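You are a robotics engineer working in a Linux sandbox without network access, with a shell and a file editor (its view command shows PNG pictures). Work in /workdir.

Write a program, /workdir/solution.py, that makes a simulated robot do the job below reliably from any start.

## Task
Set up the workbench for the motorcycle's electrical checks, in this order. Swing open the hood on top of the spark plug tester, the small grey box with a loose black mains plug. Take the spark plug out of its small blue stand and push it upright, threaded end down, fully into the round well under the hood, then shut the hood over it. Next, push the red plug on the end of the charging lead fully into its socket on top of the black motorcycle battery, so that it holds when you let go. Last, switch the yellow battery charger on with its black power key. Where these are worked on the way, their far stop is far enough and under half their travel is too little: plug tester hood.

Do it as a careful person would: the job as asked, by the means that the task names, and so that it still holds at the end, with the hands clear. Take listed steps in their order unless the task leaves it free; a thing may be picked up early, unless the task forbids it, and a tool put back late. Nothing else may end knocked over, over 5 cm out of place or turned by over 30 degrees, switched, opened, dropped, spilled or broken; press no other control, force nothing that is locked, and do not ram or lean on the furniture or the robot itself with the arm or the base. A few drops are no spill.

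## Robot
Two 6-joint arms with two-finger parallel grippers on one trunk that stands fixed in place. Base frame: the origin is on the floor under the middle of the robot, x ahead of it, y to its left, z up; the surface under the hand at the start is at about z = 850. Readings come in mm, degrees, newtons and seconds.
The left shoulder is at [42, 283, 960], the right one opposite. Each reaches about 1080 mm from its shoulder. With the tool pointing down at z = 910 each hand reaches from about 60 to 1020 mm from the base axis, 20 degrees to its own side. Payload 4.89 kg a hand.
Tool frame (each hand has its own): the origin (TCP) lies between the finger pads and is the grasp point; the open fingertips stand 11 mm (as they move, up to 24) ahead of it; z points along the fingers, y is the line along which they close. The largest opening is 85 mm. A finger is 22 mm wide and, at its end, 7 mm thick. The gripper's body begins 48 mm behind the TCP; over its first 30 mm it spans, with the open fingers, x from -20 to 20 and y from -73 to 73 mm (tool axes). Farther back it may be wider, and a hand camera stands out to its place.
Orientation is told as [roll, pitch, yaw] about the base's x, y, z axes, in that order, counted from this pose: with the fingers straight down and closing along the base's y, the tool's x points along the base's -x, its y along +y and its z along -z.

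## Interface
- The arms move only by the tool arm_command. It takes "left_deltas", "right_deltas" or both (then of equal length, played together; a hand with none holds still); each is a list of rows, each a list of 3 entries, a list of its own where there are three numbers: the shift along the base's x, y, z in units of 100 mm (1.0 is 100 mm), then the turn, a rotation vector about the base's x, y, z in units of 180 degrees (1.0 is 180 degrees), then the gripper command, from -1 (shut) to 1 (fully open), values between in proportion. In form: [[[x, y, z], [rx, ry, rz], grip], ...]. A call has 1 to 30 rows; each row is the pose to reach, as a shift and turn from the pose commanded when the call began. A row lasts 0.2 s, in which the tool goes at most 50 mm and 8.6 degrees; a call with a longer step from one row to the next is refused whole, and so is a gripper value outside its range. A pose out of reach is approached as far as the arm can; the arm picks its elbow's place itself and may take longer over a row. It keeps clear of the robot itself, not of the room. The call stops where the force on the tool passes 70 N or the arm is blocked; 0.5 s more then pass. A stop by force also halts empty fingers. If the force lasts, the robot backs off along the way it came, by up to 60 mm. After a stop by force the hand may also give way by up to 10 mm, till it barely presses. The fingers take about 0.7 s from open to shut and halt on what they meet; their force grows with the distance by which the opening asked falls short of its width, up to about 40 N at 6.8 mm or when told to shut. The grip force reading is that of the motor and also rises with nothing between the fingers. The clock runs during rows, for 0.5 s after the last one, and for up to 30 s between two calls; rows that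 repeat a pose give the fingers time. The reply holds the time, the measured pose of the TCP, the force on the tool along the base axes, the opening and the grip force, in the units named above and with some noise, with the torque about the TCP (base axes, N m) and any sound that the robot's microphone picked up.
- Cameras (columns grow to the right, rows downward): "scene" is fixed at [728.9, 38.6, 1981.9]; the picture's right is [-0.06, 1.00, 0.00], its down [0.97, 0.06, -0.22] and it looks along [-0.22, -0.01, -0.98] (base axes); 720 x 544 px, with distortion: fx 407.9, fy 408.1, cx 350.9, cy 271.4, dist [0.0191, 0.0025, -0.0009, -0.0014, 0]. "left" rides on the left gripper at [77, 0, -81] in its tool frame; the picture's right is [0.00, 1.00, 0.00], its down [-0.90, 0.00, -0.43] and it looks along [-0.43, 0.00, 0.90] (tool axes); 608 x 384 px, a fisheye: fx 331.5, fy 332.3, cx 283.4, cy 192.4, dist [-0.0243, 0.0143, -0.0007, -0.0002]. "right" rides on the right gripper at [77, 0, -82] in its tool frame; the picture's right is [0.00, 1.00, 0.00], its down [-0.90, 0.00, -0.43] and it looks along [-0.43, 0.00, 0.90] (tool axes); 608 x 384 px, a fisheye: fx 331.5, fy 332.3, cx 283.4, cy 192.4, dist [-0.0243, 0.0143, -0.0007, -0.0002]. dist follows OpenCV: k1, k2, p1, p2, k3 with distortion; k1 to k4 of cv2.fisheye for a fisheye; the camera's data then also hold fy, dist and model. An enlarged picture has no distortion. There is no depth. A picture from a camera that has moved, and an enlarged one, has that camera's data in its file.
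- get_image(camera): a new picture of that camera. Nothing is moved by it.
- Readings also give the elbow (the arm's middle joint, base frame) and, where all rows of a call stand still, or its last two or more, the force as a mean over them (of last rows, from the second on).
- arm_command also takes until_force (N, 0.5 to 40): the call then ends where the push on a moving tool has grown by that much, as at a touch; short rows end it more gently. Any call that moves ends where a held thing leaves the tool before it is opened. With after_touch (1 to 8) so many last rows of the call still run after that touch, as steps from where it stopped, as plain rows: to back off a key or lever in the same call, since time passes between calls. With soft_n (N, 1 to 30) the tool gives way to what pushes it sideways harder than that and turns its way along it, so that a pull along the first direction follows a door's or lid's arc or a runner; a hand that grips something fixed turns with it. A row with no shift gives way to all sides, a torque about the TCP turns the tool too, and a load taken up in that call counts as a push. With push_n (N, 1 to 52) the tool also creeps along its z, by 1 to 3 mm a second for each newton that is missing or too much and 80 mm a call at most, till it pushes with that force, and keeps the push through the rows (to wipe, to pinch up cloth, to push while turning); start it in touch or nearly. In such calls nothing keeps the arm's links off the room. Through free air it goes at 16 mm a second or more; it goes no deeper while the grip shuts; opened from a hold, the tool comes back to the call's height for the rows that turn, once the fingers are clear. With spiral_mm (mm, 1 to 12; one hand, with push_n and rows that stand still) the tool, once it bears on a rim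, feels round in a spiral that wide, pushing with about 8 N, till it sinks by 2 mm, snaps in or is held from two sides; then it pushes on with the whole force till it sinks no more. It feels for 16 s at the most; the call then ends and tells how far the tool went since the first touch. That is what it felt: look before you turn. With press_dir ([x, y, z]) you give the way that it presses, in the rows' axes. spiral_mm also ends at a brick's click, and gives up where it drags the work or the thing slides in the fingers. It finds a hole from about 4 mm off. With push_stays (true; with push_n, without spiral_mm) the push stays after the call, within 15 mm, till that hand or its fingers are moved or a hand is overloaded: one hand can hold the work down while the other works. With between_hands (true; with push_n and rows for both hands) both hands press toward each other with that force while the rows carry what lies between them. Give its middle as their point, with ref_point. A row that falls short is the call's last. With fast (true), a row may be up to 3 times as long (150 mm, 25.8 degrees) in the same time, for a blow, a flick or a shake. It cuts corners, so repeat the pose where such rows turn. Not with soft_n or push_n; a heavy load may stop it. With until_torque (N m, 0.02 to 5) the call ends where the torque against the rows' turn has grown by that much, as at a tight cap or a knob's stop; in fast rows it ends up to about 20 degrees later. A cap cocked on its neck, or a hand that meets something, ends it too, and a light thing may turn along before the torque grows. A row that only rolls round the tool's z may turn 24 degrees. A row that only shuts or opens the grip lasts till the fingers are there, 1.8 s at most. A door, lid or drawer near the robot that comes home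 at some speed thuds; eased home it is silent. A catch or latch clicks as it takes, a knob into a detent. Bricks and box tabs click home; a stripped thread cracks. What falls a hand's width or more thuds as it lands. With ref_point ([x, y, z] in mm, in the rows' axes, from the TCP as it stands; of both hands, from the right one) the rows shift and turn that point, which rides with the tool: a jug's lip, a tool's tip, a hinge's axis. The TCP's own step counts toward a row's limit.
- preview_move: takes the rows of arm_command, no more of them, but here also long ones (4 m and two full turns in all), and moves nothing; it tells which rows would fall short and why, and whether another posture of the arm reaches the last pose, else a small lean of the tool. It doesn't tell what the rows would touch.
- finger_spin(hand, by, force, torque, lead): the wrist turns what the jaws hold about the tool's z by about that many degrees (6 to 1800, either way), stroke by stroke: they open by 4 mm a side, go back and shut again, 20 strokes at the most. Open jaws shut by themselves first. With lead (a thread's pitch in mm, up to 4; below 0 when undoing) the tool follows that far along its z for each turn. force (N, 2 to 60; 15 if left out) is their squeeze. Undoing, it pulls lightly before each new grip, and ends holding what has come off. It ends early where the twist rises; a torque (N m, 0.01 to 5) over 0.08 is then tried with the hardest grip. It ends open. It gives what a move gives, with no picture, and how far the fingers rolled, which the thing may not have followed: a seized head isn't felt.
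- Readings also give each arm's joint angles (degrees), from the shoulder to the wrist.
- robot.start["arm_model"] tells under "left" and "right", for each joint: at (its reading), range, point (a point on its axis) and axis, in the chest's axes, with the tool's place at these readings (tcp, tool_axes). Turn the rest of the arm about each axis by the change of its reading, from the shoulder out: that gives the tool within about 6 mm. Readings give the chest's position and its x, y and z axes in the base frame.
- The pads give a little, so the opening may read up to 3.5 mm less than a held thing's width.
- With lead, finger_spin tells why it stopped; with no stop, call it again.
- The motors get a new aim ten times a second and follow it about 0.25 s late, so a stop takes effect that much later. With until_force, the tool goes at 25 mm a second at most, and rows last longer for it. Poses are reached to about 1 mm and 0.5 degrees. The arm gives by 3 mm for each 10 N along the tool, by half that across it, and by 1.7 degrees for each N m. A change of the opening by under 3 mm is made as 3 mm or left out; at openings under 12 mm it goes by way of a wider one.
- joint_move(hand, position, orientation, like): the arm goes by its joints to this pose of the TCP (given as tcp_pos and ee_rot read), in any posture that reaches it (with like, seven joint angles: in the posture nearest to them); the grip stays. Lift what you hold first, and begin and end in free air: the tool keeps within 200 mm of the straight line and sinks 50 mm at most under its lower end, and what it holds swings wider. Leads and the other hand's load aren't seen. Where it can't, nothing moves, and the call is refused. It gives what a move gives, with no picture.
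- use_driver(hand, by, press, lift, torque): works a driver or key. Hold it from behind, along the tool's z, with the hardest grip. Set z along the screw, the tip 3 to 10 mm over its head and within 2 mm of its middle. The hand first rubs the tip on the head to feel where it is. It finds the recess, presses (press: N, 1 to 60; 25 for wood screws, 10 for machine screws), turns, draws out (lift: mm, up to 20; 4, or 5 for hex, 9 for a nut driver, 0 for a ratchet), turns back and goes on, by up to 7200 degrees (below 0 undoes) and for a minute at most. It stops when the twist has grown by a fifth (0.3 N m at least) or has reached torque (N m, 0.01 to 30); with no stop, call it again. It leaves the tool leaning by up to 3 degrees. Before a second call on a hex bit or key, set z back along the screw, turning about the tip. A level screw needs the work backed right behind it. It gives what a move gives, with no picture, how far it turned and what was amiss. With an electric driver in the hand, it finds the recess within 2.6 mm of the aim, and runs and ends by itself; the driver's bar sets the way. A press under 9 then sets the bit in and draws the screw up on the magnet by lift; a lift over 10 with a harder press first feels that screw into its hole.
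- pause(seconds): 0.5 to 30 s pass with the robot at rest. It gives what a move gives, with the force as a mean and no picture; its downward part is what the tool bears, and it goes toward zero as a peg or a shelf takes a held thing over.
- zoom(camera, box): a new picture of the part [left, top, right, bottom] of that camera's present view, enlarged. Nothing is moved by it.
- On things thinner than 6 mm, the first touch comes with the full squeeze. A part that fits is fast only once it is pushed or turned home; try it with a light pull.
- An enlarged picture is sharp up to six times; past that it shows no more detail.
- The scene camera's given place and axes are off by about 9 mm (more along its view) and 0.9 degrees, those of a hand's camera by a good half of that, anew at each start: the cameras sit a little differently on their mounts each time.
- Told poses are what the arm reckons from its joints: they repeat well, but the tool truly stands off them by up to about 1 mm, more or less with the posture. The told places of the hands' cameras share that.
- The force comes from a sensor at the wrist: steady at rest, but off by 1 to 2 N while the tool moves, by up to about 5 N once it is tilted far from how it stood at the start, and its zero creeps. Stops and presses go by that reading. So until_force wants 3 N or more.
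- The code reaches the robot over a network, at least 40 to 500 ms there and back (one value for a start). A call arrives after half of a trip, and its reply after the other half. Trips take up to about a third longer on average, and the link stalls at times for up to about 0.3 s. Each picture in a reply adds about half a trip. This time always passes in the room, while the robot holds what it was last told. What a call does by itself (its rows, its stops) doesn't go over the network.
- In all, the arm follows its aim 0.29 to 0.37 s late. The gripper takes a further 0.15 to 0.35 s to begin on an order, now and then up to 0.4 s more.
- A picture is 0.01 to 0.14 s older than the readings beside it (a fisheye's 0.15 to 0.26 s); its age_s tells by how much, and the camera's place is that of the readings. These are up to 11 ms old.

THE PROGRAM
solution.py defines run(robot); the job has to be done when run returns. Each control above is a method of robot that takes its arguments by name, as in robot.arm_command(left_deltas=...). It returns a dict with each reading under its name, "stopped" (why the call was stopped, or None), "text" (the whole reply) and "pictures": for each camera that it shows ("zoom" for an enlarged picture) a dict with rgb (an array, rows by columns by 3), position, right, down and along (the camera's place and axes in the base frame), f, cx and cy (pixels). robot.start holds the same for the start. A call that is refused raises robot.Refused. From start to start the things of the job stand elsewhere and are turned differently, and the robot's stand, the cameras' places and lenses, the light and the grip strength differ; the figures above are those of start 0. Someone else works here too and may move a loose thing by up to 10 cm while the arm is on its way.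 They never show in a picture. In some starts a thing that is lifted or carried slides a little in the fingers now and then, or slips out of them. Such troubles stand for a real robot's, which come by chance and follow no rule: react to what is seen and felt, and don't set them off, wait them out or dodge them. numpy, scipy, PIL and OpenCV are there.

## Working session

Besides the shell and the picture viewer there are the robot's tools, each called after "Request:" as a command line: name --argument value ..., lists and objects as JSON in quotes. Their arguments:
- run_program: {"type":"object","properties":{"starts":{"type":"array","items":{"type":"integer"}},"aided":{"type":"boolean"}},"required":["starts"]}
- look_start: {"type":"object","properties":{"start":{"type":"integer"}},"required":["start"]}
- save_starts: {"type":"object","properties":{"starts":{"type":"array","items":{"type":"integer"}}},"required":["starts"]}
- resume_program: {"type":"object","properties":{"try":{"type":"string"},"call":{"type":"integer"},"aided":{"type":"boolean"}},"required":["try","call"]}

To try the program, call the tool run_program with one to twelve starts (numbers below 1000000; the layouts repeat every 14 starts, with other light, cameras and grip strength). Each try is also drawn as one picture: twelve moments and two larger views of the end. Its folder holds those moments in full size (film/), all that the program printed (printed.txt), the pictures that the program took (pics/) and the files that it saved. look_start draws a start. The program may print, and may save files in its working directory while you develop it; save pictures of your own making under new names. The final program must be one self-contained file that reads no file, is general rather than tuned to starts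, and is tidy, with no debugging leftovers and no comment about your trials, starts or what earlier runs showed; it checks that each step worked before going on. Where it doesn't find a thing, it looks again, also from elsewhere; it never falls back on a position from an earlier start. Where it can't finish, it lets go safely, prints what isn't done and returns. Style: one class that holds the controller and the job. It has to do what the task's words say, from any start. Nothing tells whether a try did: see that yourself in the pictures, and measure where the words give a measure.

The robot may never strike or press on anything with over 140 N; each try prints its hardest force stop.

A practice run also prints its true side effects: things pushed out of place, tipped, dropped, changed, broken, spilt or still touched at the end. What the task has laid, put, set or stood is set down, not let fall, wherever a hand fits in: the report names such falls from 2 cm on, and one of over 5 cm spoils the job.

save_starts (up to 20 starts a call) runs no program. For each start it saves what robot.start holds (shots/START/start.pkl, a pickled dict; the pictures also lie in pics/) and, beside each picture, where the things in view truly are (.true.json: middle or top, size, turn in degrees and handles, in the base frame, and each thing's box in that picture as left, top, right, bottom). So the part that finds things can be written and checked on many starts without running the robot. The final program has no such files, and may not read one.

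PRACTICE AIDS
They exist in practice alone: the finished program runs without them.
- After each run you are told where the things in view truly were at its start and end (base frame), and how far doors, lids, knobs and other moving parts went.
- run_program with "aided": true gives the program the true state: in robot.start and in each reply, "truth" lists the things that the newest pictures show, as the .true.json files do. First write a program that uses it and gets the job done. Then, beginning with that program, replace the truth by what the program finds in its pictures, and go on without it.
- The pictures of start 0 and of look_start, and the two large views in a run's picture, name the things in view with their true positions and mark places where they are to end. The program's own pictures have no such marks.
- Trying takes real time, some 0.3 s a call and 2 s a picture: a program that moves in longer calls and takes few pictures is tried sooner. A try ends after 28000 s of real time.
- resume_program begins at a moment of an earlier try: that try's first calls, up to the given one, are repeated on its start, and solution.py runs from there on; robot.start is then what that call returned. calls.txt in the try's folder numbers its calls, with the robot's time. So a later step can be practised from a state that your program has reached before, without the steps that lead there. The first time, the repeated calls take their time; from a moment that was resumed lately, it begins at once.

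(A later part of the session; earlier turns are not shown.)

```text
truly, at the start (base frame, mm): plug tester hood middle [385.0, -100.0, 973.0], turned to -0.0 degrees (shut 0.0, open 80.0); spark plug middle [420.0, 143.0, 896.0], turned -90.0 degrees; motorcycle battery middle [690.0, 87.0, 921.0], turned -179.0 degrees; charger power key middle [935.0, 58.0, 924.0], slid to -0.0 (shut 0.0, open 2.0); plug test key middle [310.0, -149.0, 911.0], slid to -0.0 (shut 0.0, open 2.0); spark plug tester middle [364.0, -100.0, 889.0], turned -90.0 degrees; spark plug tester cord middle [391.0, -209.0, 868.0]; spark plug tester plug middle [440.0, -250.0, 871.0], turned -90.0 degrees
truly, at the end (base frame, mm): plug tester hood middle [385.0, -100.0, 973.0], turned to -0.0 degrees (shut 0.0, open 80.0); spark plug middle [398.0, -100.0, 951.0], turned -79.0 degrees; plug tester well top [400.0, -100.0, 910.0], turned -90.0 degrees; motorcycle battery middle [690.0, 87.0, 921.0], turned -179.0 degrees; charger power key middle [935.0, 58.0, 924.0], slid to -0.0 (shut 0.0, open 2.0); measuring jug middle [530.0, -620.0, 922.0], turned -90.0 degrees; brake disc middle [570.0, -420.0, 852.0], turned -90.0 degrees; red workshop rag middle [600.0, 504.0, 855.0], its own corners [[470.0, 629.0, 853.0], [472.0, 382.0, 855.0], [729.0, 383.0, 853.0], [730.0, 630.0, 854.0]], 97% lying open; press ram middle [910.0, 340.0, 1045.0], slid to 0.0 (shut 0.0, open 36.0); bronze bush middle [720.0, 300.0, 890.0], slid to 0.0 (shut 0.0, open 26.0); lid middle [540.0, -800.0, 1065.0], turned -180.0 degrees; sponge middle [530.0, -255.0, 866.0]; radiator cap middle [635.0, 280.0, 856.0], turned -90.0 degrees; spark plug tester plug middle [440.0, -250.0, 871.0], turned -90.0 degrees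; brake pad middle [740.0, -375.0, 855.0], turned -90.0 degrees; charging plug middle [690.0, 87.0, 993.0], turned -89.0 degrees
truly, parts that move: plug tester hood turns from 0 (shut) to 80 (open) degrees: -0 at the start, -0 to 80 on the way, -0 at the end; charger power key slides from 0 (shut) to 2 (open) mm: -0 at the start, -0 to 1.5 on the way, -0 at the end; plug test key slides from 0 (shut) to 2 (open) mm: -0 at the start, -0 to -0 on the way, -0 at the end; press ram slides from 0 (shut) to 36 (open) mm: 0 at the start, 0 to 0 on the way, 0 at the end; bronze bush slides from 0 (shut) to 26 (open) mm: 0 at the start, 0 to 0 on the way, 0 at the end; bath start key slides from 0 (shut) to 2 (open) mm: -0 at the start, -0 to -0 on the way, -0 at the end; bath timer dial turns from 0 (shut) to 90 (open) degrees: 0 at the start, 0 to 0 on the way, 0 at the end; high tension contact slides from 0 (shut) to 5 (open) mm: -0 at the start, -0 to -0 on the way, -0 at the end
Could not push the charging plug into the battery: the charging plug is not seen to sit in the battery
The workbench is set up.

start 2005: the program ran to its end; ended at 459 s after 278 calls; force stops 0; side effects: none; picture: runs/032_start2005/film.png
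truly, at the start (base frame, mm): plug tester hood middle [385.0, -50.0, 973.0], turned to -0.0 degrees (shut 0.0, open 80.0); spark plug middle [420.0, 193.0, 896.0], turned -90.0 degrees; motorcycle battery middle [676.0, 195.0, 921.0], turned 86.0 degrees; charger power key middle [935.0, 108.0, 924.0], slid to -0.0 (shut 0.0, open 2.0); plug test key middle [310.0, -99.0, 911.0], slid to -0.0 (shut 0.0, open 2.0); spark plug tester middle [364.0, -50.0, 889.0], turned -90.0 degrees; spark plug tester plug middle [440.0, -200.0, 871.0], turned -90.0 degrees; spark plug tester cord middle [391.0, -159.0, 868.0]; sponge middle [530.0, -205.0, 866.0]; spark plug stand middle [420.0, 170.0, 861.0], turned -90.0 degrees
truly, at the end (base frame, mm): plug tester hood middle [385.0, -50.0, 973.0], turned to -0.0 degrees (shut 0.0, open 80.0); spark plug middle [399.0, -50.0, 951.0], turned -91.0 degrees; plug tester well top [400.0, -50.0, 910.0], turned -90.0 degrees; motorcycle battery middle [676.0, 195.0, 921.0], turned 86.0 degrees; charger power key middle [935.0, 108.0, 924.0], slid to -0.0 (shut 0.0, open 2.0); charging plug middle [677.0, 195.0, 993.0], turned -90.0 degrees; measuring jug middle [530.0, -570.0, 922.0], turned -90.0 degrees; lid middle [540.0, -750.0, 1065.0], turned -180.0 degrees; bronze bush middle [720.0, 350.0, 890.0], slid to 0.0 (shut 0.0, open 26.0); brake disc middle [570.0, -370.0, 852.0], turned -90.0 degrees; press ram middle [910.0, 390.0, 1045.0], slid to 0.0 (shut 0.0, open 36.0); radiator cap middle [635.0, 330.0, 856.0], turned -90.0 degrees; red workshop rag middle [600.0, 554.0, 855.0], its own corners [[470.0, 679.0, 853.0], [472.0, 432.0, 855.0], [729.0, 433.0, 853.0], [730.0, 680.0, 854.0]], 97% lying open; copper paste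 tin middle [525.0, 260.0, 863.0], turned -90.0 degrees; suspension rocker middle [720.0, 350.0, 864.0], turned -90.0 degrees; press lever middle [986.0, 340.0, 1190.0], turned to 0.0 degrees (shut 0.0, open 114.0)
truly, parts that move: plug tester hood turns from 0 (shut) to 80 (open) degrees: -0 at the start, -0 to 80 on the way, -0 at the end; charger power key slides from 0 (shut) to 2 (open) mm: -0 at the start, -0 to 1.4 on the way, -0 at the end; plug test key slides from 0 (shut) to 2 (open) mm: -0 at the start, -0 to -0 on the way, -0 at the end; bronze bush slides from 0 (shut) to 26 (open) mm: 0 at the start, 0 to 0 on the way, 0 at the end; press ram slides from 0 (shut) to 36 (open) mm: 0 at the start, 0 to 0 on the way, 0 at the end; press lever turns from 0 (shut) to 114 (open) degrees: 0 at the start, 0 to 0 on the way, 0 at the end; bath timer dial turns from 0 (shut) to 90 (open) degrees: 0 at the start, 0 to 0 on the way, 0 at the end; bath start key slides from 0 (shut) to 2 (open) mm: -0 at the start, -0 to -0 on the way, -0 at the end
The workbench is set up.

start 2006: the program ran to its end; ended at 505 s after 281 calls; force stops 0; side effects: none; picture: runs/032_start2006/film.png
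truly, at the start (base frame, mm): plug tester hood middle [385.0, -50.0, 973.0], turned to -0.0 degrees (shut 0.0, open 80.0); spark plug middle [420.0, 192.0, 896.0], turned -90.0 degrees; plug tester well top [400.0, -50.0, 910.0], turned -90.0 degrees; motorcycle battery middle [705.0, 162.0, 921.0], turned 91.0 degrees; charger power key middle [935.0, 108.0, 924.0], slid to -0.0 (shut 0.0, open 2.0); copper paste tin middle [525.0, 260.0, 863.0], turned -90.0 degrees; plug test key middle [310.0, -99.0, 911.0], slid to -0.0 (shut 0.0, open 2.0); spark plug tester middle [364.0, -50.0, 889.0], turned -90.0 degrees; spark plug stand middle [420.0, 170.0, 861.0], turned -90.0 degrees; radiator cap middle [635.0, 330.0, 856.0], turned -90.0 degrees; spark plug tester cord middle [391.0, -159.0, 868.0]; spark plug tester plug middle [440.0, -200.0, 871.0], turned -90.0 degrees; bronze bush middle [720.0, 350.0, 890.0], slid to 0.0 (shut 0.0, open 26.0); spanner middle [580.0, 120.0, 854.0], turned -90.0 degrees; suspension rocker middle [720.0, 350.0, 864.0], turned -90.0 degrees; sponge middle [530.0, -205.0, 866.0]
truly, at the end (base frame, mm): plug tester hood middle [385.0, -50.0, 973.0], turned to -0.0 degrees (shut 0.0, open 80.0); spark plug middle [399.0, -49.0, 951.0], turned -94.0 degrees; plug tester well top [400.0, -50.0, 910.0], turned -90.0 degrees; motorcycle battery middle [705.0, 162.0, 921.0], turned 91.0 degrees; charger power key middle [935.0, 108.0, 924.0], slid to -0.0 (shut 0.0, open 2.0); measuring jug middle [530.0, -570.0, 922.0], turned -90.0 degrees; lid middle [540.0, -750.0, 1065.0], turned 180.0 degrees; charging plug middle [705.0, 162.0, 993.0], turned -91.0 degrees; bronze bush middle [720.0, 350.0, 890.0], slid to 0.0 (shut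 0.0, open 26.0); brake disc middle [570.0, -370.0, 852.0], turned -90.0 degrees; press ram middle [910.0, 390.0, 1045.0], slid to 0.0 (shut 0.0, open 36.0); radiator cap middle [635.0, 330.0, 856.0], turned -90.0 degrees; red workshop rag middle [600.0, 554.0, 855.0], its own corners [[470.0, 679.0, 853.0], [472.0, 432.0, 855.0], [729.0, 432.0, 853.0], [730.0, 680.0, 854.0]], 97% lying open; copper paste tin middle [525.0, 260.0, 863.0], turned -90.0 degrees; suspension rocker middle [720.0, 350.0, 864.0], turned -90.0 degrees; press lever middle [986.0, 340.0, 1190.0], turned to 0.0 degrees (shut 0.0, open 114.0)
truly, parts that move: plug tester hood turns from 0 (shut) to 80 (open) degrees: -0 at the start, -0 to 80 on the way, -0 at the end; charger power key slides from 0 (shut) to 2 (open) mm: -0 at the start, -0 to 1.5 on the way, -0 at the end; plug test key slides from 0 (shut) to 2 (open) mm: -0 at the start, -0 to -0 on the way, -0 at the end; bronze bush slides from 0 (shut) to 26 (open) mm: 0 at the start, 0 to 0 on the way, 0 at the end; press ram slides from 0 (shut) to 36 (open) mm: 0 at the start, 0 to 0 on the way, 0 at the end; press lever turns from 0 (shut) to 114 (open) degrees: 0 at the start, 0 to 0 on the way, 0 at the end; bath timer dial turns from 0 (shut) to 90 (open) degrees: 0 at the start, 0 to 0 on the way, 0 at the end; bath start key slides from 0 (shut) to 2 (open) mm: -0 at the start, -0 to -0 on the way, -0 at the end
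The workbench is set up.

start 2007: the program ran to its end; ended at 691 s after 435 calls; force stops 0; side effects: none; picture: runs/032_start2007/film.png
truly, at the start (base frame, mm): plug tester hood middle [385.0, -50.0, 973.0], turned to -0.0 degrees (shut 0.0, open 80.0); spark plug middle [420.0, 193.0, 896.0], turned -90.0 degrees; plug tester well top [400.0, -50.0, 910.0], turned -90.0 degrees; motorcycle battery middle [657.0, 165.0, 921.0], turned 88.0 degrees; charger power key middle [935.0, 108.0, 924.0], slid to -0.0 (shut 0.0, open 2.0); plug test key middle [310.0, -99.0, 911.0], slid to -0.0 (shut 0.0, open 2.0); spark plug tester middle [364.0, -50.0, 889.0], turned -90.0 degrees; spark plug tester cord middle [391.0, -159.0, 868.0]; spark plug tester plug middle [440.0, -200.0, 871.0], turned -90.0 degrees; spark plug stand middle [420.0, 170.0, 861.0], turned -90.0 degrees; sponge middle [530.0, -205.0, 866.0]; copper paste tin middle [525.0, 260.0, 863.0], turned -90.0 degrees
truly, at the end (base frame, mm): plug tester hood middle [385.0, -50.0, 973.0], turned to 0.1 degrees (shut 0.0, open 80.0); spark plug middle [399.0, -49.0, 951.0], turned -75.0 degrees; plug tester well top [400.0, -50.0, 910.0], turned -90.0 degrees; motorcycle battery middle [657.0, 165.0, 921.0], turned 88.0 degrees; charger power key middle [935.0, 108.0, 924.0], slid to -0.0 (shut 0.0, open 2.0); measuring jug middle [530.0, -570.0, 922.0], turned -90.0 degrees; lid middle [540.0, -750.0, 1065.0], turned -180.0 degrees; bronze bush middle [720.0, 350.0, 890.0], slid to 0.0 (shut 0.0, open 26.0); brake disc middle [570.0, -370.0, 852.0], turned -90.0 degrees; press ram middle [910.0, 390.0, 1045.0], slid to 0.0 (shut 0.0, open 36.0); radiator cap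 middle [635.0, 330.0, 856.0], turned -90.0 degrees; red workshop rag middle [600.0, 554.0, 855.0], its own corners [[470.0, 679.0, 853.0], [472.0, 432.0, 855.0], [729.0, 433.0, 853.0], [730.0, 680.0, 854.0]], 97% lying open; copper paste tin middle [525.0, 260.0, 863.0], turned -90.0 degrees; suspension rocker middle [720.0, 350.0, 864.0], turned -90.0 degrees; press lever middle [986.0, 340.0, 1190.0], turned to 0.0 degrees (shut 0.0, open 114.0); M10 hex bolt middle [670.0, -563.0, 858.0], turned -10.0 degrees
truly, parts that move: plug tester hood turns from 0 (shut) to 80 (open) degrees: -0 at the start, -0 to 80 on the way, 0.1 at the end; charger power key slides from 0 (shut) to 2 (open) mm: -0 at the start, -0 to -0 on the way, -0 at the end; plug test key slides from 0 (shut) to 2 (open) mm: -0 at the start, -0 to -0 on the way, -0 at the end; bronze bush slides from 0 (shut) to 26 (open) mm: 0 at the start, 0 to 0 on the way, 0 at the end; press ram slides from 0 (shut) to 36 (open) mm: 0 at the start, 0 to 0 on the way, 0 at the end; press lever turns from 0 (shut) to 114 (open) degrees: 0 at the start, 0 to 0 on the way, 0 at the end; bath timer dial turns from 0 (shut) to 90 (open) degrees: 0 at the start, 0 to 0 on the way, 0 at the end; bath start key slides from 0 (shut) to 2 (open) mm: -0 at the start, -0 to -0 on the way, -0 at the end
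Could not push the charging plug into the battery: the charging plug stands 4 mm proud or does not hold
Could not push the charging plug into the battery: the charging plug stands 3 mm proud or does not hold
Could not push the charging plug into the battery: the charging plug stands 2 mm proud or does not hold
Could not push the charging plug into the battery: the charging plug stands 3 mm proud or does not hold
Could not push the charging plug into the battery: the charging plug stands 3 mm proud or does not hold
Could not push the charging plug into the battery: the charging plug stands 2 mm proud or does not hold
Could not push the charging plug into the battery: the charging plug stands 2 mm proud or does not hold
Could not push the charging plug into the battery: the charging plug stands 3 mm proud or does not hold
Not done: push the charging plug into the battery; switch the charger on

start 2008: the program ran to its end; ended at 406 s after 279 calls; force stops 0; side effects: none; picture: runs/032_start2008/film.png
truly, at the start (base frame, mm): plug tester hood middle [385.0, -50.0, 973.0], turned to -0.0 degrees (shut 0.0, open 80.0); spark plug middle [420.0, 192.0, 896.0], turned -90.0 degrees; plug tester well top [400.0, -50.0, 910.0], turned -90.0 degrees; motorcycle battery middle [697.0, 158.0, 921.0], turned -91.0 degrees; charger power key middle [935.0, 108.0, 924.0], slid to -0.0 (shut 0.0, open 2.0); plug test key middle [310.0, -99.0, 911.0], slid to -0.0 (shut 0.0, open 2.0); spark plug tester middle [364.0, -50.0, 889.0], turned -90.0 degrees; copper paste tin middle [525.0, 260.0, 863.0], turned -90.0 degrees; spark plug tester cord middle [391.0, -159.0, 868.0]; spark plug tester plug middle [440.0, -200.0, 871.0], turned -90.0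 degrees; spark plug stand middle [420.0, 170.0, 861.0], turned -90.0 degrees; radiator cap middle [635.0, 330.0, 856.0], turned -90.0 degrees; sponge middle [530.0, -205.0, 866.0]; bronze bush middle [720.0, 350.0, 890.0], slid to 0.0 (shut 0.0, open 26.0)
truly, at the end (base frame, mm): plug tester hood middle [386.0, -50.0, 973.0], turned to -0.0 degrees (shut 0.0, open 80.0); spark plug middle [399.0, -51.0, 951.0], turned -87.0 degrees; plug tester well top [401.0, -50.0, 910.0], turned -90.0 degrees; motorcycle battery middle [697.0, 158.0, 921.0], turned -91.0 degrees; charger power key middle [935.0, 108.0, 924.0], slid to -0.0 (shut 0.0, open 2.0); measuring jug middle [530.0, -570.0, 922.0], turned -90.0 degrees; lid middle [540.0, -750.0, 1065.0], turned 180.0 degrees; charging plug middle [697.0, 158.0, 993.0], turned -92.0 degrees; bronze bush middle [720.0, 350.0, 890.0], slid to 0.0 (shut 0.0, open 26.0); brake disc middle [570.0, -370.0, 852.0], turned -90.0 degrees; press ram middle [910.0, 390.0, 1045.0], slid to 0.0 (shut 0.0, open 36.0); radiator cap middle [635.0, 330.0, 856.0], turned -90.0 degrees; red workshop rag middle [600.0, 554.0, 855.0], its own corners [[470.0, 679.0, 853.0], [472.0, 432.0, 855.0], [729.0, 432.0, 853.0], [730.0, 680.0, 854.0]], 97% lying open; copper paste tin middle [525.0, 260.0, 863.0], turned -90.0 degrees; suspension rocker middle [720.0, 350.0, 864.0], turned -90.0 degrees; press lever middle [986.0, 340.0, 1190.0], turned to 0.0 degrees (shut 0.0, open 114.0)
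truly, parts that move: plug tester hood turns from 0 (shut) to 80 (open) degrees: -0 at the start, -0 to 80 on the way, -0 at the end; charger power key slides from 0 (shut) to 2 (open) mm: -0 at the start, -0 to 1.3 on the way, -0 at the end; plug test key slides from 0 (shut) to 2 (open) mm: -0 at the start, -0 to -0 on the way, -0 at the end; bronze bush slides from 0 (shut) to 26 (open) mm: 0 at the start, 0 to 0 on the way, 0 at the end; press ram slides from 0 (shut) to 36 (open) mm: 0 at the start, 0 to 0 on the way, 0 at the end; press lever turns from 0 (shut) to 114 (open) degrees: 0 at the start, 0 to 0 on the way, 0 at the end; bath timer dial turns from 0 (shut) to 90 (open) degrees: 0 at the start, 0 to 0 on the way, 0 at the end; bath start key slides from 0 (shut) to 2 (open) mm: -0 at the start, -0 to -0 on the way, -0 at the end
The workbench is set up.
```

```bash
cd /workdir; md5sum solution.py main.py final_v1.py; ls runs | tail -30; ls runs/032_start2007 runs/032_start2007/pics | head -120; cat runs/032_start2007/printed.txt
```

```text
64a12c05605ca50a907b75fb63d5310e  solution.py
64a12c05605ca50a907b75fb63d5310e  main.py
64a12c05605ca50a907b75fb63d5310e  final_v1.py
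029_start101
029_start102
029_start103
029_start104
029_start105
029_start106
030_start107
030_start108
030_start109
030_start110
030_start111
030_start112
030_start113
030_start114
030_start115
030_start116
031_start109
031_start114
032_start117
032_start118
032_start119
032_start120
032_start2001
032_start2002
032_start2003
032_start2004
032_start2005
032_start2006
032_start2007
032_start2008
runs/032_start2007:
calls.txt
film
film.png
pics
printed.txt
solution.py

runs/032_start2007/pics:
000_left.json
000_left.png
000_right.json
000_right.png
000_scene.json
000_scene.png
007_zoom.json
007_zoom.png
009_zoom.json
009_zoom.png
011_zoom.json
011_zoom.png
014_zoom.json
014_zoom.png
016_zoom.json
016_zoom.png
018_zoom.json
018_zoom.png
020_zoom.json
020_zoom.png
023_zoom.json
023_zoom.png
025_zoom.json
025_zoom.png
027_zoom.json
027_zoom.png
031_zoom.json
031_zoom.png
035_zoom.json
035_zoom.png
039_zoom.json
039_zoom.png
042_zoom.json
042_zoom.png
046_zoom.json
046_zoom.png
050_zoom.json
050_zoom.png
056_zoom.json
056_zoom.png
060_zoom.json
060_zoom.png
064_zoom.json
064_zoom.png
067_zoom.json
067_zoom.png
071_zoom.json
071_zoom.png
075_zoom.json
075_zoom.png
080_zoom.json
080_zoom.png
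082_zoom.json
082_zoom.png
086_zoom.json
086_zoom.png
089_zoom.json
089_zoom.png
095_zoom.json
095_zoom.png
109_zoom.json
109_zoom.png
111_zoom.json
111_zoom.png
116_zoom.json
116_zoom.png
118_zoom.json
118_zoom.png
120_zoom.json
120_zoom.png
127_zoom.json
127_zoom.png
129_zoom.json
129_zoom.png
132_zoom.json
132_zoom.png
135_zoom.json
135_zoom.png
138_zoom.json
138_zoom.png
147_zoom.json
147_zoom.png
157_zoom.json
157_zoom.png
159_zoom.json
159_zoom.png
162_zoom.json
162_zoom.png
183_zoom.json
183_zoom.png
191_zoom.json
191_zoom.png
193_zoom.json
193_zoom.png
200_zoom.json
200_zoom.png
202_zoom.json
202_zoom.png
206_zoom.json
206_zoom.png
208_zoom.json
208_zoom.png
214_zoom.json
214_zoom.png
226_zoom.json
226_zoom.png
228_zoom.json
228_zoom.png
235_zoom.json
235_zoom.png
237_zoom.json
Could not push the charging plug into the battery: the charging plug stands 4 mm proud or does not hold
Could not push the charging plug into the battery: the charging plug stands 3 mm proud or does not hold
Could not push the charging plug into the battery: the charging plug stands 2 mm proud or does not hold
Could not push the charging plug into the battery: the charging plug stands 3 mm proud or does not hold
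Could not push the charging plug into the battery: the charging plug stands 3 mm proud or does not hold
Could not push the charging plug into the battery: the charging plug stands 2 mm proud or does not hold
Could not push the charging plug into the battery: the charging plug stands 2 mm proud or does not hold
Could not push the charging plug into the battery: the charging plug stands 3 mm proud or does not hold
Not done: push the charging plug into the battery; switch the charger on
```

```bash
cd /workdir; sed -n 1,470p main.py
```

```text
"""Sets up the workbench: spark plug into its tester, charging plug into the battery, charger on.

Things are found by laying models of their outlines over the pictures. A model is a list of convex parts, each a
pair of corner points and colour, in the order in which they cover each other; a part without a colour only hides
what lies behind it. Lengths are in mm, angles in degrees, and a pose is a 4 x 4 matrix. A hand's own axes are
those of the base when its fingers point down and close along y.
"""
import itertools
from types import SimpleNamespace

import cv2
import numpy as np
from numpy.linalg import inv, norm
from scipy.optimize import least_squares
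from scipy.spatial import ConvexHull
from scipy.spatial.transform import Rotation


def pose(at=(0, 0, 0), yaw=0, pitch=0, roll=0):
    matrix = np.eye(4)
    matrix[:3, :3] = Rotation.from_euler('ZYX', [yaw, pitch, roll], degrees=True).as_matrix()
    matrix[:3, 3] = at
    return matrix


def angles(frame):
    """Yaw, pitch and roll of a pose."""
    return Rotation.from_matrix(frame[:3, :3]).as_euler('ZYX', degrees=True)


def up(height):
    return pose([0, 0, height])


def lies(frame):
    """Whether a pose is tipped onto its side, or farther."""
    return frame[2, 2] < 0.4


def gap(a, b):
    return norm(a[:3, 3] - b[:3, 3])


def alike(a, b):
    """Whether two poses are turned much the same way."""
    return np.allclose(a[:3, :3], b[:3, :3], atol=0.2)


def apply(frame, points):
    return np.asarray(points) @ frame[:3, :3].T + frame[:3, 3]


def placed(frame, parts):
    return [(apply(frame, points), colour) for points, colour in parts]


def blank(parts):
    """The same parts without colour."""
    return [(points, None) for points, _ in parts]


def corners(parts):
    return np.vstack([points for points, _ in parts])


def distance(points, parts):
    """How far each point lies outside the parts, near enough; negative inside."""
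    least = np.full(len(points), np.inf)
    for part, _ in parts:
        faces = ConvexHull(np.vstack([part, part + 0.01])).equations
        least = np.minimum(least, (points @ faces[:, :3].T + faces[:, 3]).max(1))
    return least


def centre(frame, parts):
    """The point halfway up a model's axis."""
    return apply(frame, [0, 0, corners(parts)[:, 2].max() / 2])


def tumbled(frame, parts):
    """A model's pose, and others round the same middle in which it stands, leans or lies every way."""
    return [frame] + [pose(centre(frame, parts), yaw, tilt) @ pose(-centre(up(0), parts))
                      for tilt, step in ((0, 90), (45, 45), (90, 30)) for yaw in range(0, 360, step)]


def box(xs, ys, zs):
    return np.array(list(itertools.product(xs, ys, zs)), float)


def lattice(points, spacing=12):
    """A grid that fills the box round the points."""
    return box(*(np.linspace(min(c), max(c), int(np.ptp(c) / spacing) + 2) for c in points.T))


def rounded(xs, ys, zs, radius):
    rays = np.delete(box(*[(-1, 0, 1)] * 3), 13, axis=0)
    core = box(*(np.add(ends, [radius, -radius]) for ends in (xs, ys, zs)))
    return (core[:, None] + radius * rays / norm(rays, axis=1, keepdims=True)).reshape(-1, 3)


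def drum(width, zs, x=0, y=0):
    turns = np.radians(np.arange(0, 360, 12))
    return np.array([[x + width / 2 * np.cos(t), y + width / 2 * np.sin(t), z] for z in zs for t in turns])


SIDES = {'left': 1, 'right': -1}
SHOULDER, WRIST, ARM = (42, 283, 960), (0, 0, 290), 885
BENCH = 850
SAFE = BENCH + 270
WIDE = 85
TRIES = 8

# Places over which a hand looks for a lost thing, and poses (x, y, z, yaw, pitch) from which its camera is calibrated.
LOOKOUTS = [(420, 150), (420, -150), (720, -150), (720, 150)]
CALIBRATION = [(560, 150, 1120, -30, 25), (560, 260, 1120, -140, -15), (450, 330, 1120, -70, -10),
               (450, 200, 1270, 0, 10), (480, 100, 1120, 70, -10), (340, 200, 1120, 0, -20)]

# How far a model may be shifted along x, y, z and turned about them while it is fitted.
FREE = (100, 100, 100, 100, 100, 100)
UPRIGHT = (100, 100, 100, 0, 0, 100)
SLIDING = (100, 100, 0, 0, 0, 100)
STANDING = (100, 100, 1.5, 0, 0, 100)
FLOATING = (100, 100, 20, 1, 1, 100)
SWINGING = (0, 2, 0, 0, 100, 0)
SINKING = (1, 1, 10, 2, 2, 20)
RESTING = (20, 20, 0.3, 1, 1, 20)

WOOD, GREY, SLATE, DARK, BLACK = (130, 115, 92), (62, 68, 70), (48, 47, 46), (22, 21, 20), (3, 5, 3)
STEEL, WHITE, GOLD, GREEN = (72, 70, 58), (140, 136, 126), (60, 44, 12), (103, 120, 104)
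BLUE, RED, YELLOW, SMOKE = (33, 44, 57), (90, 25, 22), (120, 88, 20), (62, 65, 66)

# The tester's origin is on the bench under its well, the hood's on its hinge.
TESTER = [(rounded((-111.5, 39.4), (-69.7, 69.7), (2.5, 60), 5), GREY),
          (box((-105.7, -80.4), (-14.8, 54.5), [60]), BLACK), (drum(22, (60, 61), -90, -49), DARK),
          (drum(34, (55, 76)), GREY), (drum(34, (76, 77)), STEEL), (drum(16.8, [76.7]), DARK)]
HINGE = pose([38, 0, 62])
HOOD = [(box((-101.5, -2.5), (-31.6, 31.6), (0, 101.6)), SMOKE),
        (box((-4.5, -2.5), (-29.2, 29.2), (0, 101.6)), DARK),
        (box((-120, -101.5), (-15, 15), (98.6, 101.6)), DARK),
        (box((-101.5, -2.5), (-31.6, 31.6), (98.6, 101.6)), DARK)]
HOOD_OPEN = 80
CUPS = [pose([0, 22.4 * side, 5]) for side in (-1, 1)]
DISPLAY = box(np.linspace(11, 36, 40), np.linspace(-38, 38, 120), [73.5])
POWER_KEY = (-24.5, -42, 76)
MODELS = {
    'tester': TESTER + blank(placed(HINGE, HOOD)),
    'hood': HOOD,
    'stand': [(box((-21.5, 21.5), (-44.5, 44.5), (0, 4)), BLUE)]
             + [(apply(cup, drum(30, (-3, 17))), BLUE) for cup in CUPS],
    'spark plug': [(drum(14, (0, 19)), DARK), (drum(19.3, (19, 35)), STEEL), (drum(11.4, (35, 69)), WHITE),
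                   (drum(5.6, (69, 81.6)), STEEL)],
    'battery': [(box((-73, 73), (-43, 43), (0, 115)), SLATE),
                (rounded((-75.5, 75.5), (-43.8, 43.8), (114, 125), 1.7), SLATE), (drum(32.4, (125, 136.8)), DARK),
                (drum(18.4, [127.5]), GOLD), (drum(13.4, [127.5]), DARK), (drum(6.1, [127.5]), GOLD)]
               + [(drum(16, (125, 142), x, y), None) for x in (-60, 60) for y in (-28, 28)],
    'charging plug': [(apply(pose([0, 0, 20], pitch=90), drum(6.2, (12, 28))), DARK),
                      (np.vstack([drum(23.6, (0, 28.5)), drum(21.6, [29.5])]), RED)],
    'charger': [(rounded((-59.7, 59.7), (-79.5, 79.5), (7, 73), 8), YELLOW),
                (box((-52.9, 52.9), (-72.4, 72.4), [73.5]), DARK), (box((7.1, 39.8), (-42.8, 42.8), [73.5]), GREEN)],
}

# A loose plug is looked for standing and lying, on the bench and on top of its holder: pairs of pose and ground colour.
RESTS = {name: [(up(level) @ rest, ground) for level, ground in ((0, WOOD), top) for rest in (up(0), lying)]
         for name, top, lying in (('spark plug', (60, GREY), pose([-41, 0, 12], pitch=95)),
                                  ('charging plug', (125, SLATE), pose([0, 15, 12], roll=90)))}

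# Rim and seat are heights over the bench of a plug's foot as it enters its holder and as it sits there.
# The grips are poses of the hand on the plug, leaning less or more, that leave its foot free; the lifts are those for
# a plug that lies. Both may be turned round the plug by the spins, each at a cost, which keep the fingers off a lead.
SPARK_PLUG = SimpleNamespace(
    name='spark plug', holder='tester', rim=77, seat=60, width=11.4, push=15, pull=0,
    grips=[pose([-5, 0, 62.5], pitch=-15), pose([-18, 0, 63], pitch=-45)],
    lifts=[pose([-19, 0, z], pitch=-90) @ pose(yaw=half) for z in (50, 66, 6) for half in (0, 180)],
    spins={spin: 0 for spin in range(0, 360, 15)})
CHARGING_PLUG = SimpleNamespace(
    name='charging plug', holder='battery', rim=137, seat=127.7, width=23.6, push=30, pull=4,
    grips=[up(37), pose([-9.5, 0, 38.8], pitch=-30), pose([-15, 0, 36], pitch=-50)],
    lifts=[pose([-15, 0, 36], pitch=-50), pose([-15, 0, 36], 180, 50)],
    spins={spin + half: abs(spin) / 10 for spin in range(-45, 46, 15) for half in (0, 180)})


class Workbench:
    def __init__(self, robot):
        self.robot = robot
        self.reading = robot.start
        self.lens = robot.start['pictures']
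        self.mount = {hand: inv(self.at(hand)) @ self.told_pose(self.lens[hand]) for hand in SIDES}
        self.opening = dict.fromkeys(SIDES, WIDE)
        self.models = dict(MODELS)
        self.where = {}
        self.blocked = []
        self.load = None

    # The job

    def run(self):
        steps = [('find the things on the bench', self.survey),
                 ("open the tester's hood", lambda: self.swing_hood(HOOD_OPEN)),
                 ('push the spark plug into the well', lambda: self.plug_in(SPARK_PLUG)),
                 ("shut the tester's hood", lambda: self.swing_hood(0)),
                 ('push the charging plug into the battery', lambda: self.plug_in(CHARGING_PLUG)),
                 ('switch the charger on', self.switch_on)]
        while steps and self.attempt(*steps[0]):
            steps.pop(0)
        self.attempt('let go and take the hands away', self.withdraw)
        print('Not done: ' + '; '.join(what for what, _ in steps) if steps else 'The workbench is set up.')

    def attempt(self, what, step):
        """Runs a step until it passes its own checks. Each step starts from whatever state it finds."""
        for _ in range(TRIES):
            try:
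                step()
                return True
            except (RuntimeError, ValueError, self.robot.Refused) as trouble:
                print(f'Could not {what}: {trouble}')
        return False

    def survey(self):
        """Takes rough places from the scene camera and calibrates the hands' cameras for the close work."""
        self.park(*SIDES)
        for name in ('tester', 'stand', 'battery', 'charger', 'charging plug'):
            found = self.spot('scene', name, (650, 0), 500)
            if found is not None:
                self.where[name] = found
        for hand in SIDES:
            self.calibrate(hand)

    def swing_hood(self, goal):
        """Brings the hood to an angle, and presses it down if it stays ajar where it should be shut."""
        hand = self.locate('tester')
        slack = 6 if goal else 1
        angle = self.hood_angle(hand)
        if abs(angle - goal) > 6:
            self.lead_hood(hand, angle, goal)
            angle = self.hood_angle(hand)
        if slack < angle < 10 and not goal:
            self.press(hand, 'tester', (-54, 0, 163.6 + 1.6 * angle), 10 + 1.6 * angle)
            angle = self.hood_angle(hand)
        if abs(angle - goal) > slack:
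            raise RuntimeError(f'the hood stands at {angle:.0f} degrees')

    def lead_hood(self, hand, angle, goal):
        """Takes the hood by the sides of its tab and leads it round the hinge, feeling for the stop at the end."""
        def at_tab(turn):
            return self.where['tester'] @ HINGE @ pose(pitch=turn) @ pose([-126.5, 0, 109.5], pitch=-45)

        self.travel(hand, at_tab(angle) @ up(45), 50)
        self.confirm(hand, 'tester')
        self.reach(hand, at_tab(angle) @ up(45), at_tab(angle))
        way = np.sign(goal - angle)
        ending = goal + way * np.arange(-3.5, 1.1 if goal else 2.1, 0.5)
        try:
            self.grip(hand, 24, 30)
            if not self.follow(hand, [at_tab(a) for a in np.linspace(angle, goal - 4 * way, 20)], until_force=15):
                self.follow(hand, [at_tab(a) for a in ending], until_force=10)
        finally:
            self.models['tester'] = MODELS['tester']
            self.let_go(hand, 50)

    def plug_in(self, plug):
        """Takes a plug from wherever it is, pushes it into its holder and sees that it stays there."""
        if self.holding():
            self.locate(plug.holder)
        else:
            self.find_plug(plug)
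            self.pick(plug, plug.lifts if lies(self.where[plug.name]) else plug.grips)
        if lies(self.load.hold):
            self.lay_on_holder()
            self.locate(plug.name)
            self.pick(plug, plug.grips)
        hand = self.load.hand
        self.carry()
        self.push_home()
        self.let_go(hand, plug.width + 22)
        self.watch(hand, self.where[plug.holder] @ up(plug.rim), BENCH + plug.rim + 130)
        seat = self.confirm(hand, plug.holder) @ up(plug.seat)
        found = self.in_holder(hand, plug)
        if found is None or gap(found, seat) > 5:
            raise RuntimeError(f'the {plug.name} is not seen to sit in the {plug.holder}')
        self.where[plug.name] = found

    def find_plug(self, plug):
        """Finds a plug in its holder, in the stand or wherever it has come to rest."""
        hand = self.locate(plug.holder)
        found = self.in_holder(hand, plug)
        if found is None and plug is SPARK_PLUG:
            hand = self.locate('stand')
            found = self.check(hand, plug.name, [self.where['stand'] @ cup for cup in CUPS], RESTING)
        if found is not None:
            found = self.measure(hand, plug.name, found)
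        if found is None:
            self.locate(plug.name)
        else:
            self.where[plug.name] = found

    def in_holder(self, hand, plug):
        seat = self.where[plug.holder] @ up(plug.seat)
        return self.check(hand, plug.name, [seat @ pose(yaw=yaw) for yaw in range(0, 360, 30)], SINKING)

    def pick(self, plug, grips):
        """Grasps a plug by the best of the grips and notes how it sits in the hand."""
        found = self.where[plug.name]
        hand = self.hand_for((found @ grips[0] + self.where[plug.holder])[1, 3] / 2)
        options = [(found @ pose(yaw=spin) @ grip, cost + 2 * rank)
                   for spin, cost in plug.spins.items() for rank, grip in enumerate(grips)]
        grasp = self.choose(hand, options, plug.width + 5, plug.name)
        opening = plug.width + np.clip(self.clearance(hand, [grasp], plug.width, plug.name), 6, 14)
        self.travel(hand, up(50) @ grasp, opening)
        shift = pose((self.confirm(hand, plug.name, RESTING) - found)[:3, 3])
        self.reach(hand, up(50) @ shift @ grasp, shift @ grasp)
        try:
            self.grip(hand, 0, plug.width)
        except RuntimeError:
            self.let_go(hand, opening)
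            raise
        self.load = SimpleNamespace(hand=hand, plug=plug, hold=inv(self.at(hand)) @ shift @ found, origin=self.at(hand))

    def lay_on_holder(self):
        """Lays a plug that is held crosswise on top of its holder, where the hand has room to take it by its end."""
        hand, plug = self.load.hand, self.load.plug
        shelf = self.where[plug.holder] @ pose([-50, 0, 0], -90) @ RESTS[plug.name][-1][0]
        options = [(shelf @ pose(yaw=spin) @ inv(self.load.hold), 0) for spin in plug.spins]
        self.set_down(self.choose(hand, options, plug.width, plug.name))
        self.where[plug.name] = shelf

    def set_down(self, goal):
        hand, plug = self.load.hand, self.load.plug
        self.travel(hand, up(30) @ goal, height=BENCH)
        self.move(hand, up(-5) @ goal, 3, until_force=4)
        self.let_go(hand, plug.width + 15)

    def carry(self):
        """Brings the held plug upright over its holder, if it can with the hand facing the tester or untwisted."""
        hand, plug = self.load.hand, self.load.plug

        def over(yaw, *offset):
            grip = inv(self.load.hold)
            rim = pose(apply(self.where[plug.holder], [0, 0, plug.rim]), yaw)
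            return rim @ pose(offset, -angles(grip)[0]) @ grip

        self.move(hand, up(25) @ self.at(hand), 8)
        best = angles(self.where[plug.holder] if plug is SPARK_PLUG else self.at(hand))[0]
        options = [(over(best + turn, 0, 0, 15), abs(turn) / 10) for turn in range(-150, 151, 30)]
        yaw = angles(self.choose(hand, options, plug.width, plug.name))[0]
        self.travel(hand, over(yaw, -35, 40 * SIDES[hand], 25), height=BENCH)
        self.measure_hold()
        self.confirm(hand, plug.holder)
        self.reach(hand, over(yaw, 0, 0, 20))
        self.confirm(hand, plug.holder)
        self.reach(hand, over(yaw, 0, 0, 15))

    def push_home(self):
        """Pushes the held plug down, feeling round if it stops short, then eases off or pulls to try its hold."""
        hand, plug = self.load.hand, self.load.plug
        rest = self.force(hand)

        def proud():
            return (self.at(hand) @ self.load.hold)[2, 3] - BENCH - plug.seat

        self.move(hand, up(-proud() - 6) @ self.at(hand), 2, until_force=4)
        for feel in ({}, {'spiral_mm': 4}):
            self.command(hand, [self.at(hand)] * 12, push_n=plug.push, press_dir=[0, 0, -1], **feel)
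            bottom, snapped = self.at(hand), 'heard: snap' in self.reading['text']
            for _ in range(10):
                excess = self.force(hand) - rest + plug.pull
                if excess < 1 or gap(self.at(hand), bottom) > 2:
                    break
                self.command(hand, [up(0.3 * excess) @ self.at(hand)] * 5)
            if (snapped or proud() < 3.5) and gap(self.at(hand), bottom) < 2:
                self.confirm(hand, plug.holder)
                return
        raise RuntimeError(f'the {plug.name} stands {proud():.0f} mm proud or does not hold')

    def switch_on(self):
        hand = self.locate('charger')
        if not self.display_lit(hand):
            self.press(hand, 'charger', POWER_KEY, 8)
            if not self.display_lit(hand):
                raise RuntimeError('its display stays blank')

    def press(self, hand, name, point, depth):
        """Presses a point on top of a thing lightly with the shut fingertips."""
        def tip_at(yaw, pitch):
            return pose(apply(self.where[name], point), yaw, pitch) @ pose([-11 * np.sign(pitch), 0, 24])

        options = [(tip_at(yaw, pitch), abs(yaw) / 20) for yaw in range(-60, 61, 20) for pitch in (-28, -20)]
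        touch = inv(self.where[name]) @ self.choose(hand, options, 0, name)
        self.travel(hand, up(40) @ self.where[name] @ touch, 0)
        touch = self.confirm(hand, name) @ touch
        self.reach(hand, up(40) @ touch, up(10) @ touch)
        self.move(hand, up(-depth) @ touch, 1, until_force=7)
        self.move(hand, up(30) @ touch)

    def withdraw(self):
        """Puts back what is still held and parks both hands."""
        if self.holding():
            self.set_down(self.load.origin)
        self.park(*SIDES)

    # Moving

    def at(self, hand):
        roll, pitch, yaw = self.reading[f'{hand}_ee_rot']
        return pose(self.reading[f'{hand}_tcp_pos'], yaw, pitch, roll)

    def force(self, hand):
        return self.reading[f'{hand}_contact_force'][2]

    def width(self, hand):
        return self.reading[f'{hand}_grip_width']

    def holding(self):
        """Whether a plug is in the fingers. One that has gone will be looked for under the hand."""
        if self.load and self.width(self.load.hand) < self.load.plug.width - 4:
            self.where[self.load.plug.name] = pose([*self.at(self.load.hand)[:2, 3], BENCH])
            self.load = None
        return self.load is not None

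    def hand_for(self, y):
        """The hand that is to work at this side; the other one is taken out of its way."""
        hand = self.load.hand if self.load else 'left' if y > 10 else 'right'
        self.park(*(other for other in SIDES if other != hand))
        return hand

    def rows(self, hand, poses):
        """The rows of an arm command for the poses, with turns that stay continuous past half a turn."""
        now = self.at(hand)
        turns = Rotation.from_matrix([p[:3, :3] @ now[:3, :3].T for p in poses]).as_rotvec() / np.pi
        for last, turn in zip(turns, turns[1:]):
            if norm(turn - last) > 1:
                turn *= 1 - 2 / norm(turn)
        grip = 2 * self.opening[hand] / WIDE - 1
        return {f'{hand}_deltas': [[((p - now)[:3, 3] / 100).tolist(), turn.tolist(), grip]
                                   for p, turn in zip(poses, turns)]}

    def command(self, hand, poses, **options):
        self.reading = self.robot.arm_command(**self.rows(hand, poses), **options)
        if self.load and not self.holding():
            raise RuntimeError('it slipped out of the fingers')

    def follow(self, hand, poses, **options):
        """Runs the hand through poses. Tells whether it ended at a touch that was asked for."""
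        for first in range(0, len(poses), 22):
            part = poses[first:first + 22]
            self.command(hand, part + part[-1:], **options)
            if self.reading['stopped'] and 'until_force' in options:
                return True
            if self.reading['stopped'] or 'out of reach' in self.reading['text']:
                raise RuntimeError(self.reading['stopped'] or 'the place is out of reach')
        return False

    @staticmethod
    def line(start, goal, step=35, turn=7):
        """Poses on the way from start to goal. The yaw never passes through 180, so the wrist doesn't wind up."""
        a, b = (np.r_[p[:3, 3], angles(p)] for p in (start, goal))
        count = int(max(gap(start, goal) / step, np.abs(b - a)[3:].sum() / turn)) + 1
        return [pose(p[:3], *p[3:]) for p in np.linspace(a, b, count + 1)[1:]]

    def move(self, hand, goal, step=35, **options):
        return self.follow(hand, self.line(self.at(hand), goal, step), **options)

    def reach(self, hand, *goals):
        """Goes slowly through goals that lie close to things, and backs off if it meets anything."""
        start = self.at(hand)
        if any(self.move(hand, goal, 5, until_force=6) for goal in goals) and gap(self.at(hand), goals[-1]) > 3:
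            self.blocked.append(self.at(hand))
            self.move(hand, start)
            raise RuntimeError('something is in the way')

    def ceiling(self, hand, frame):
```

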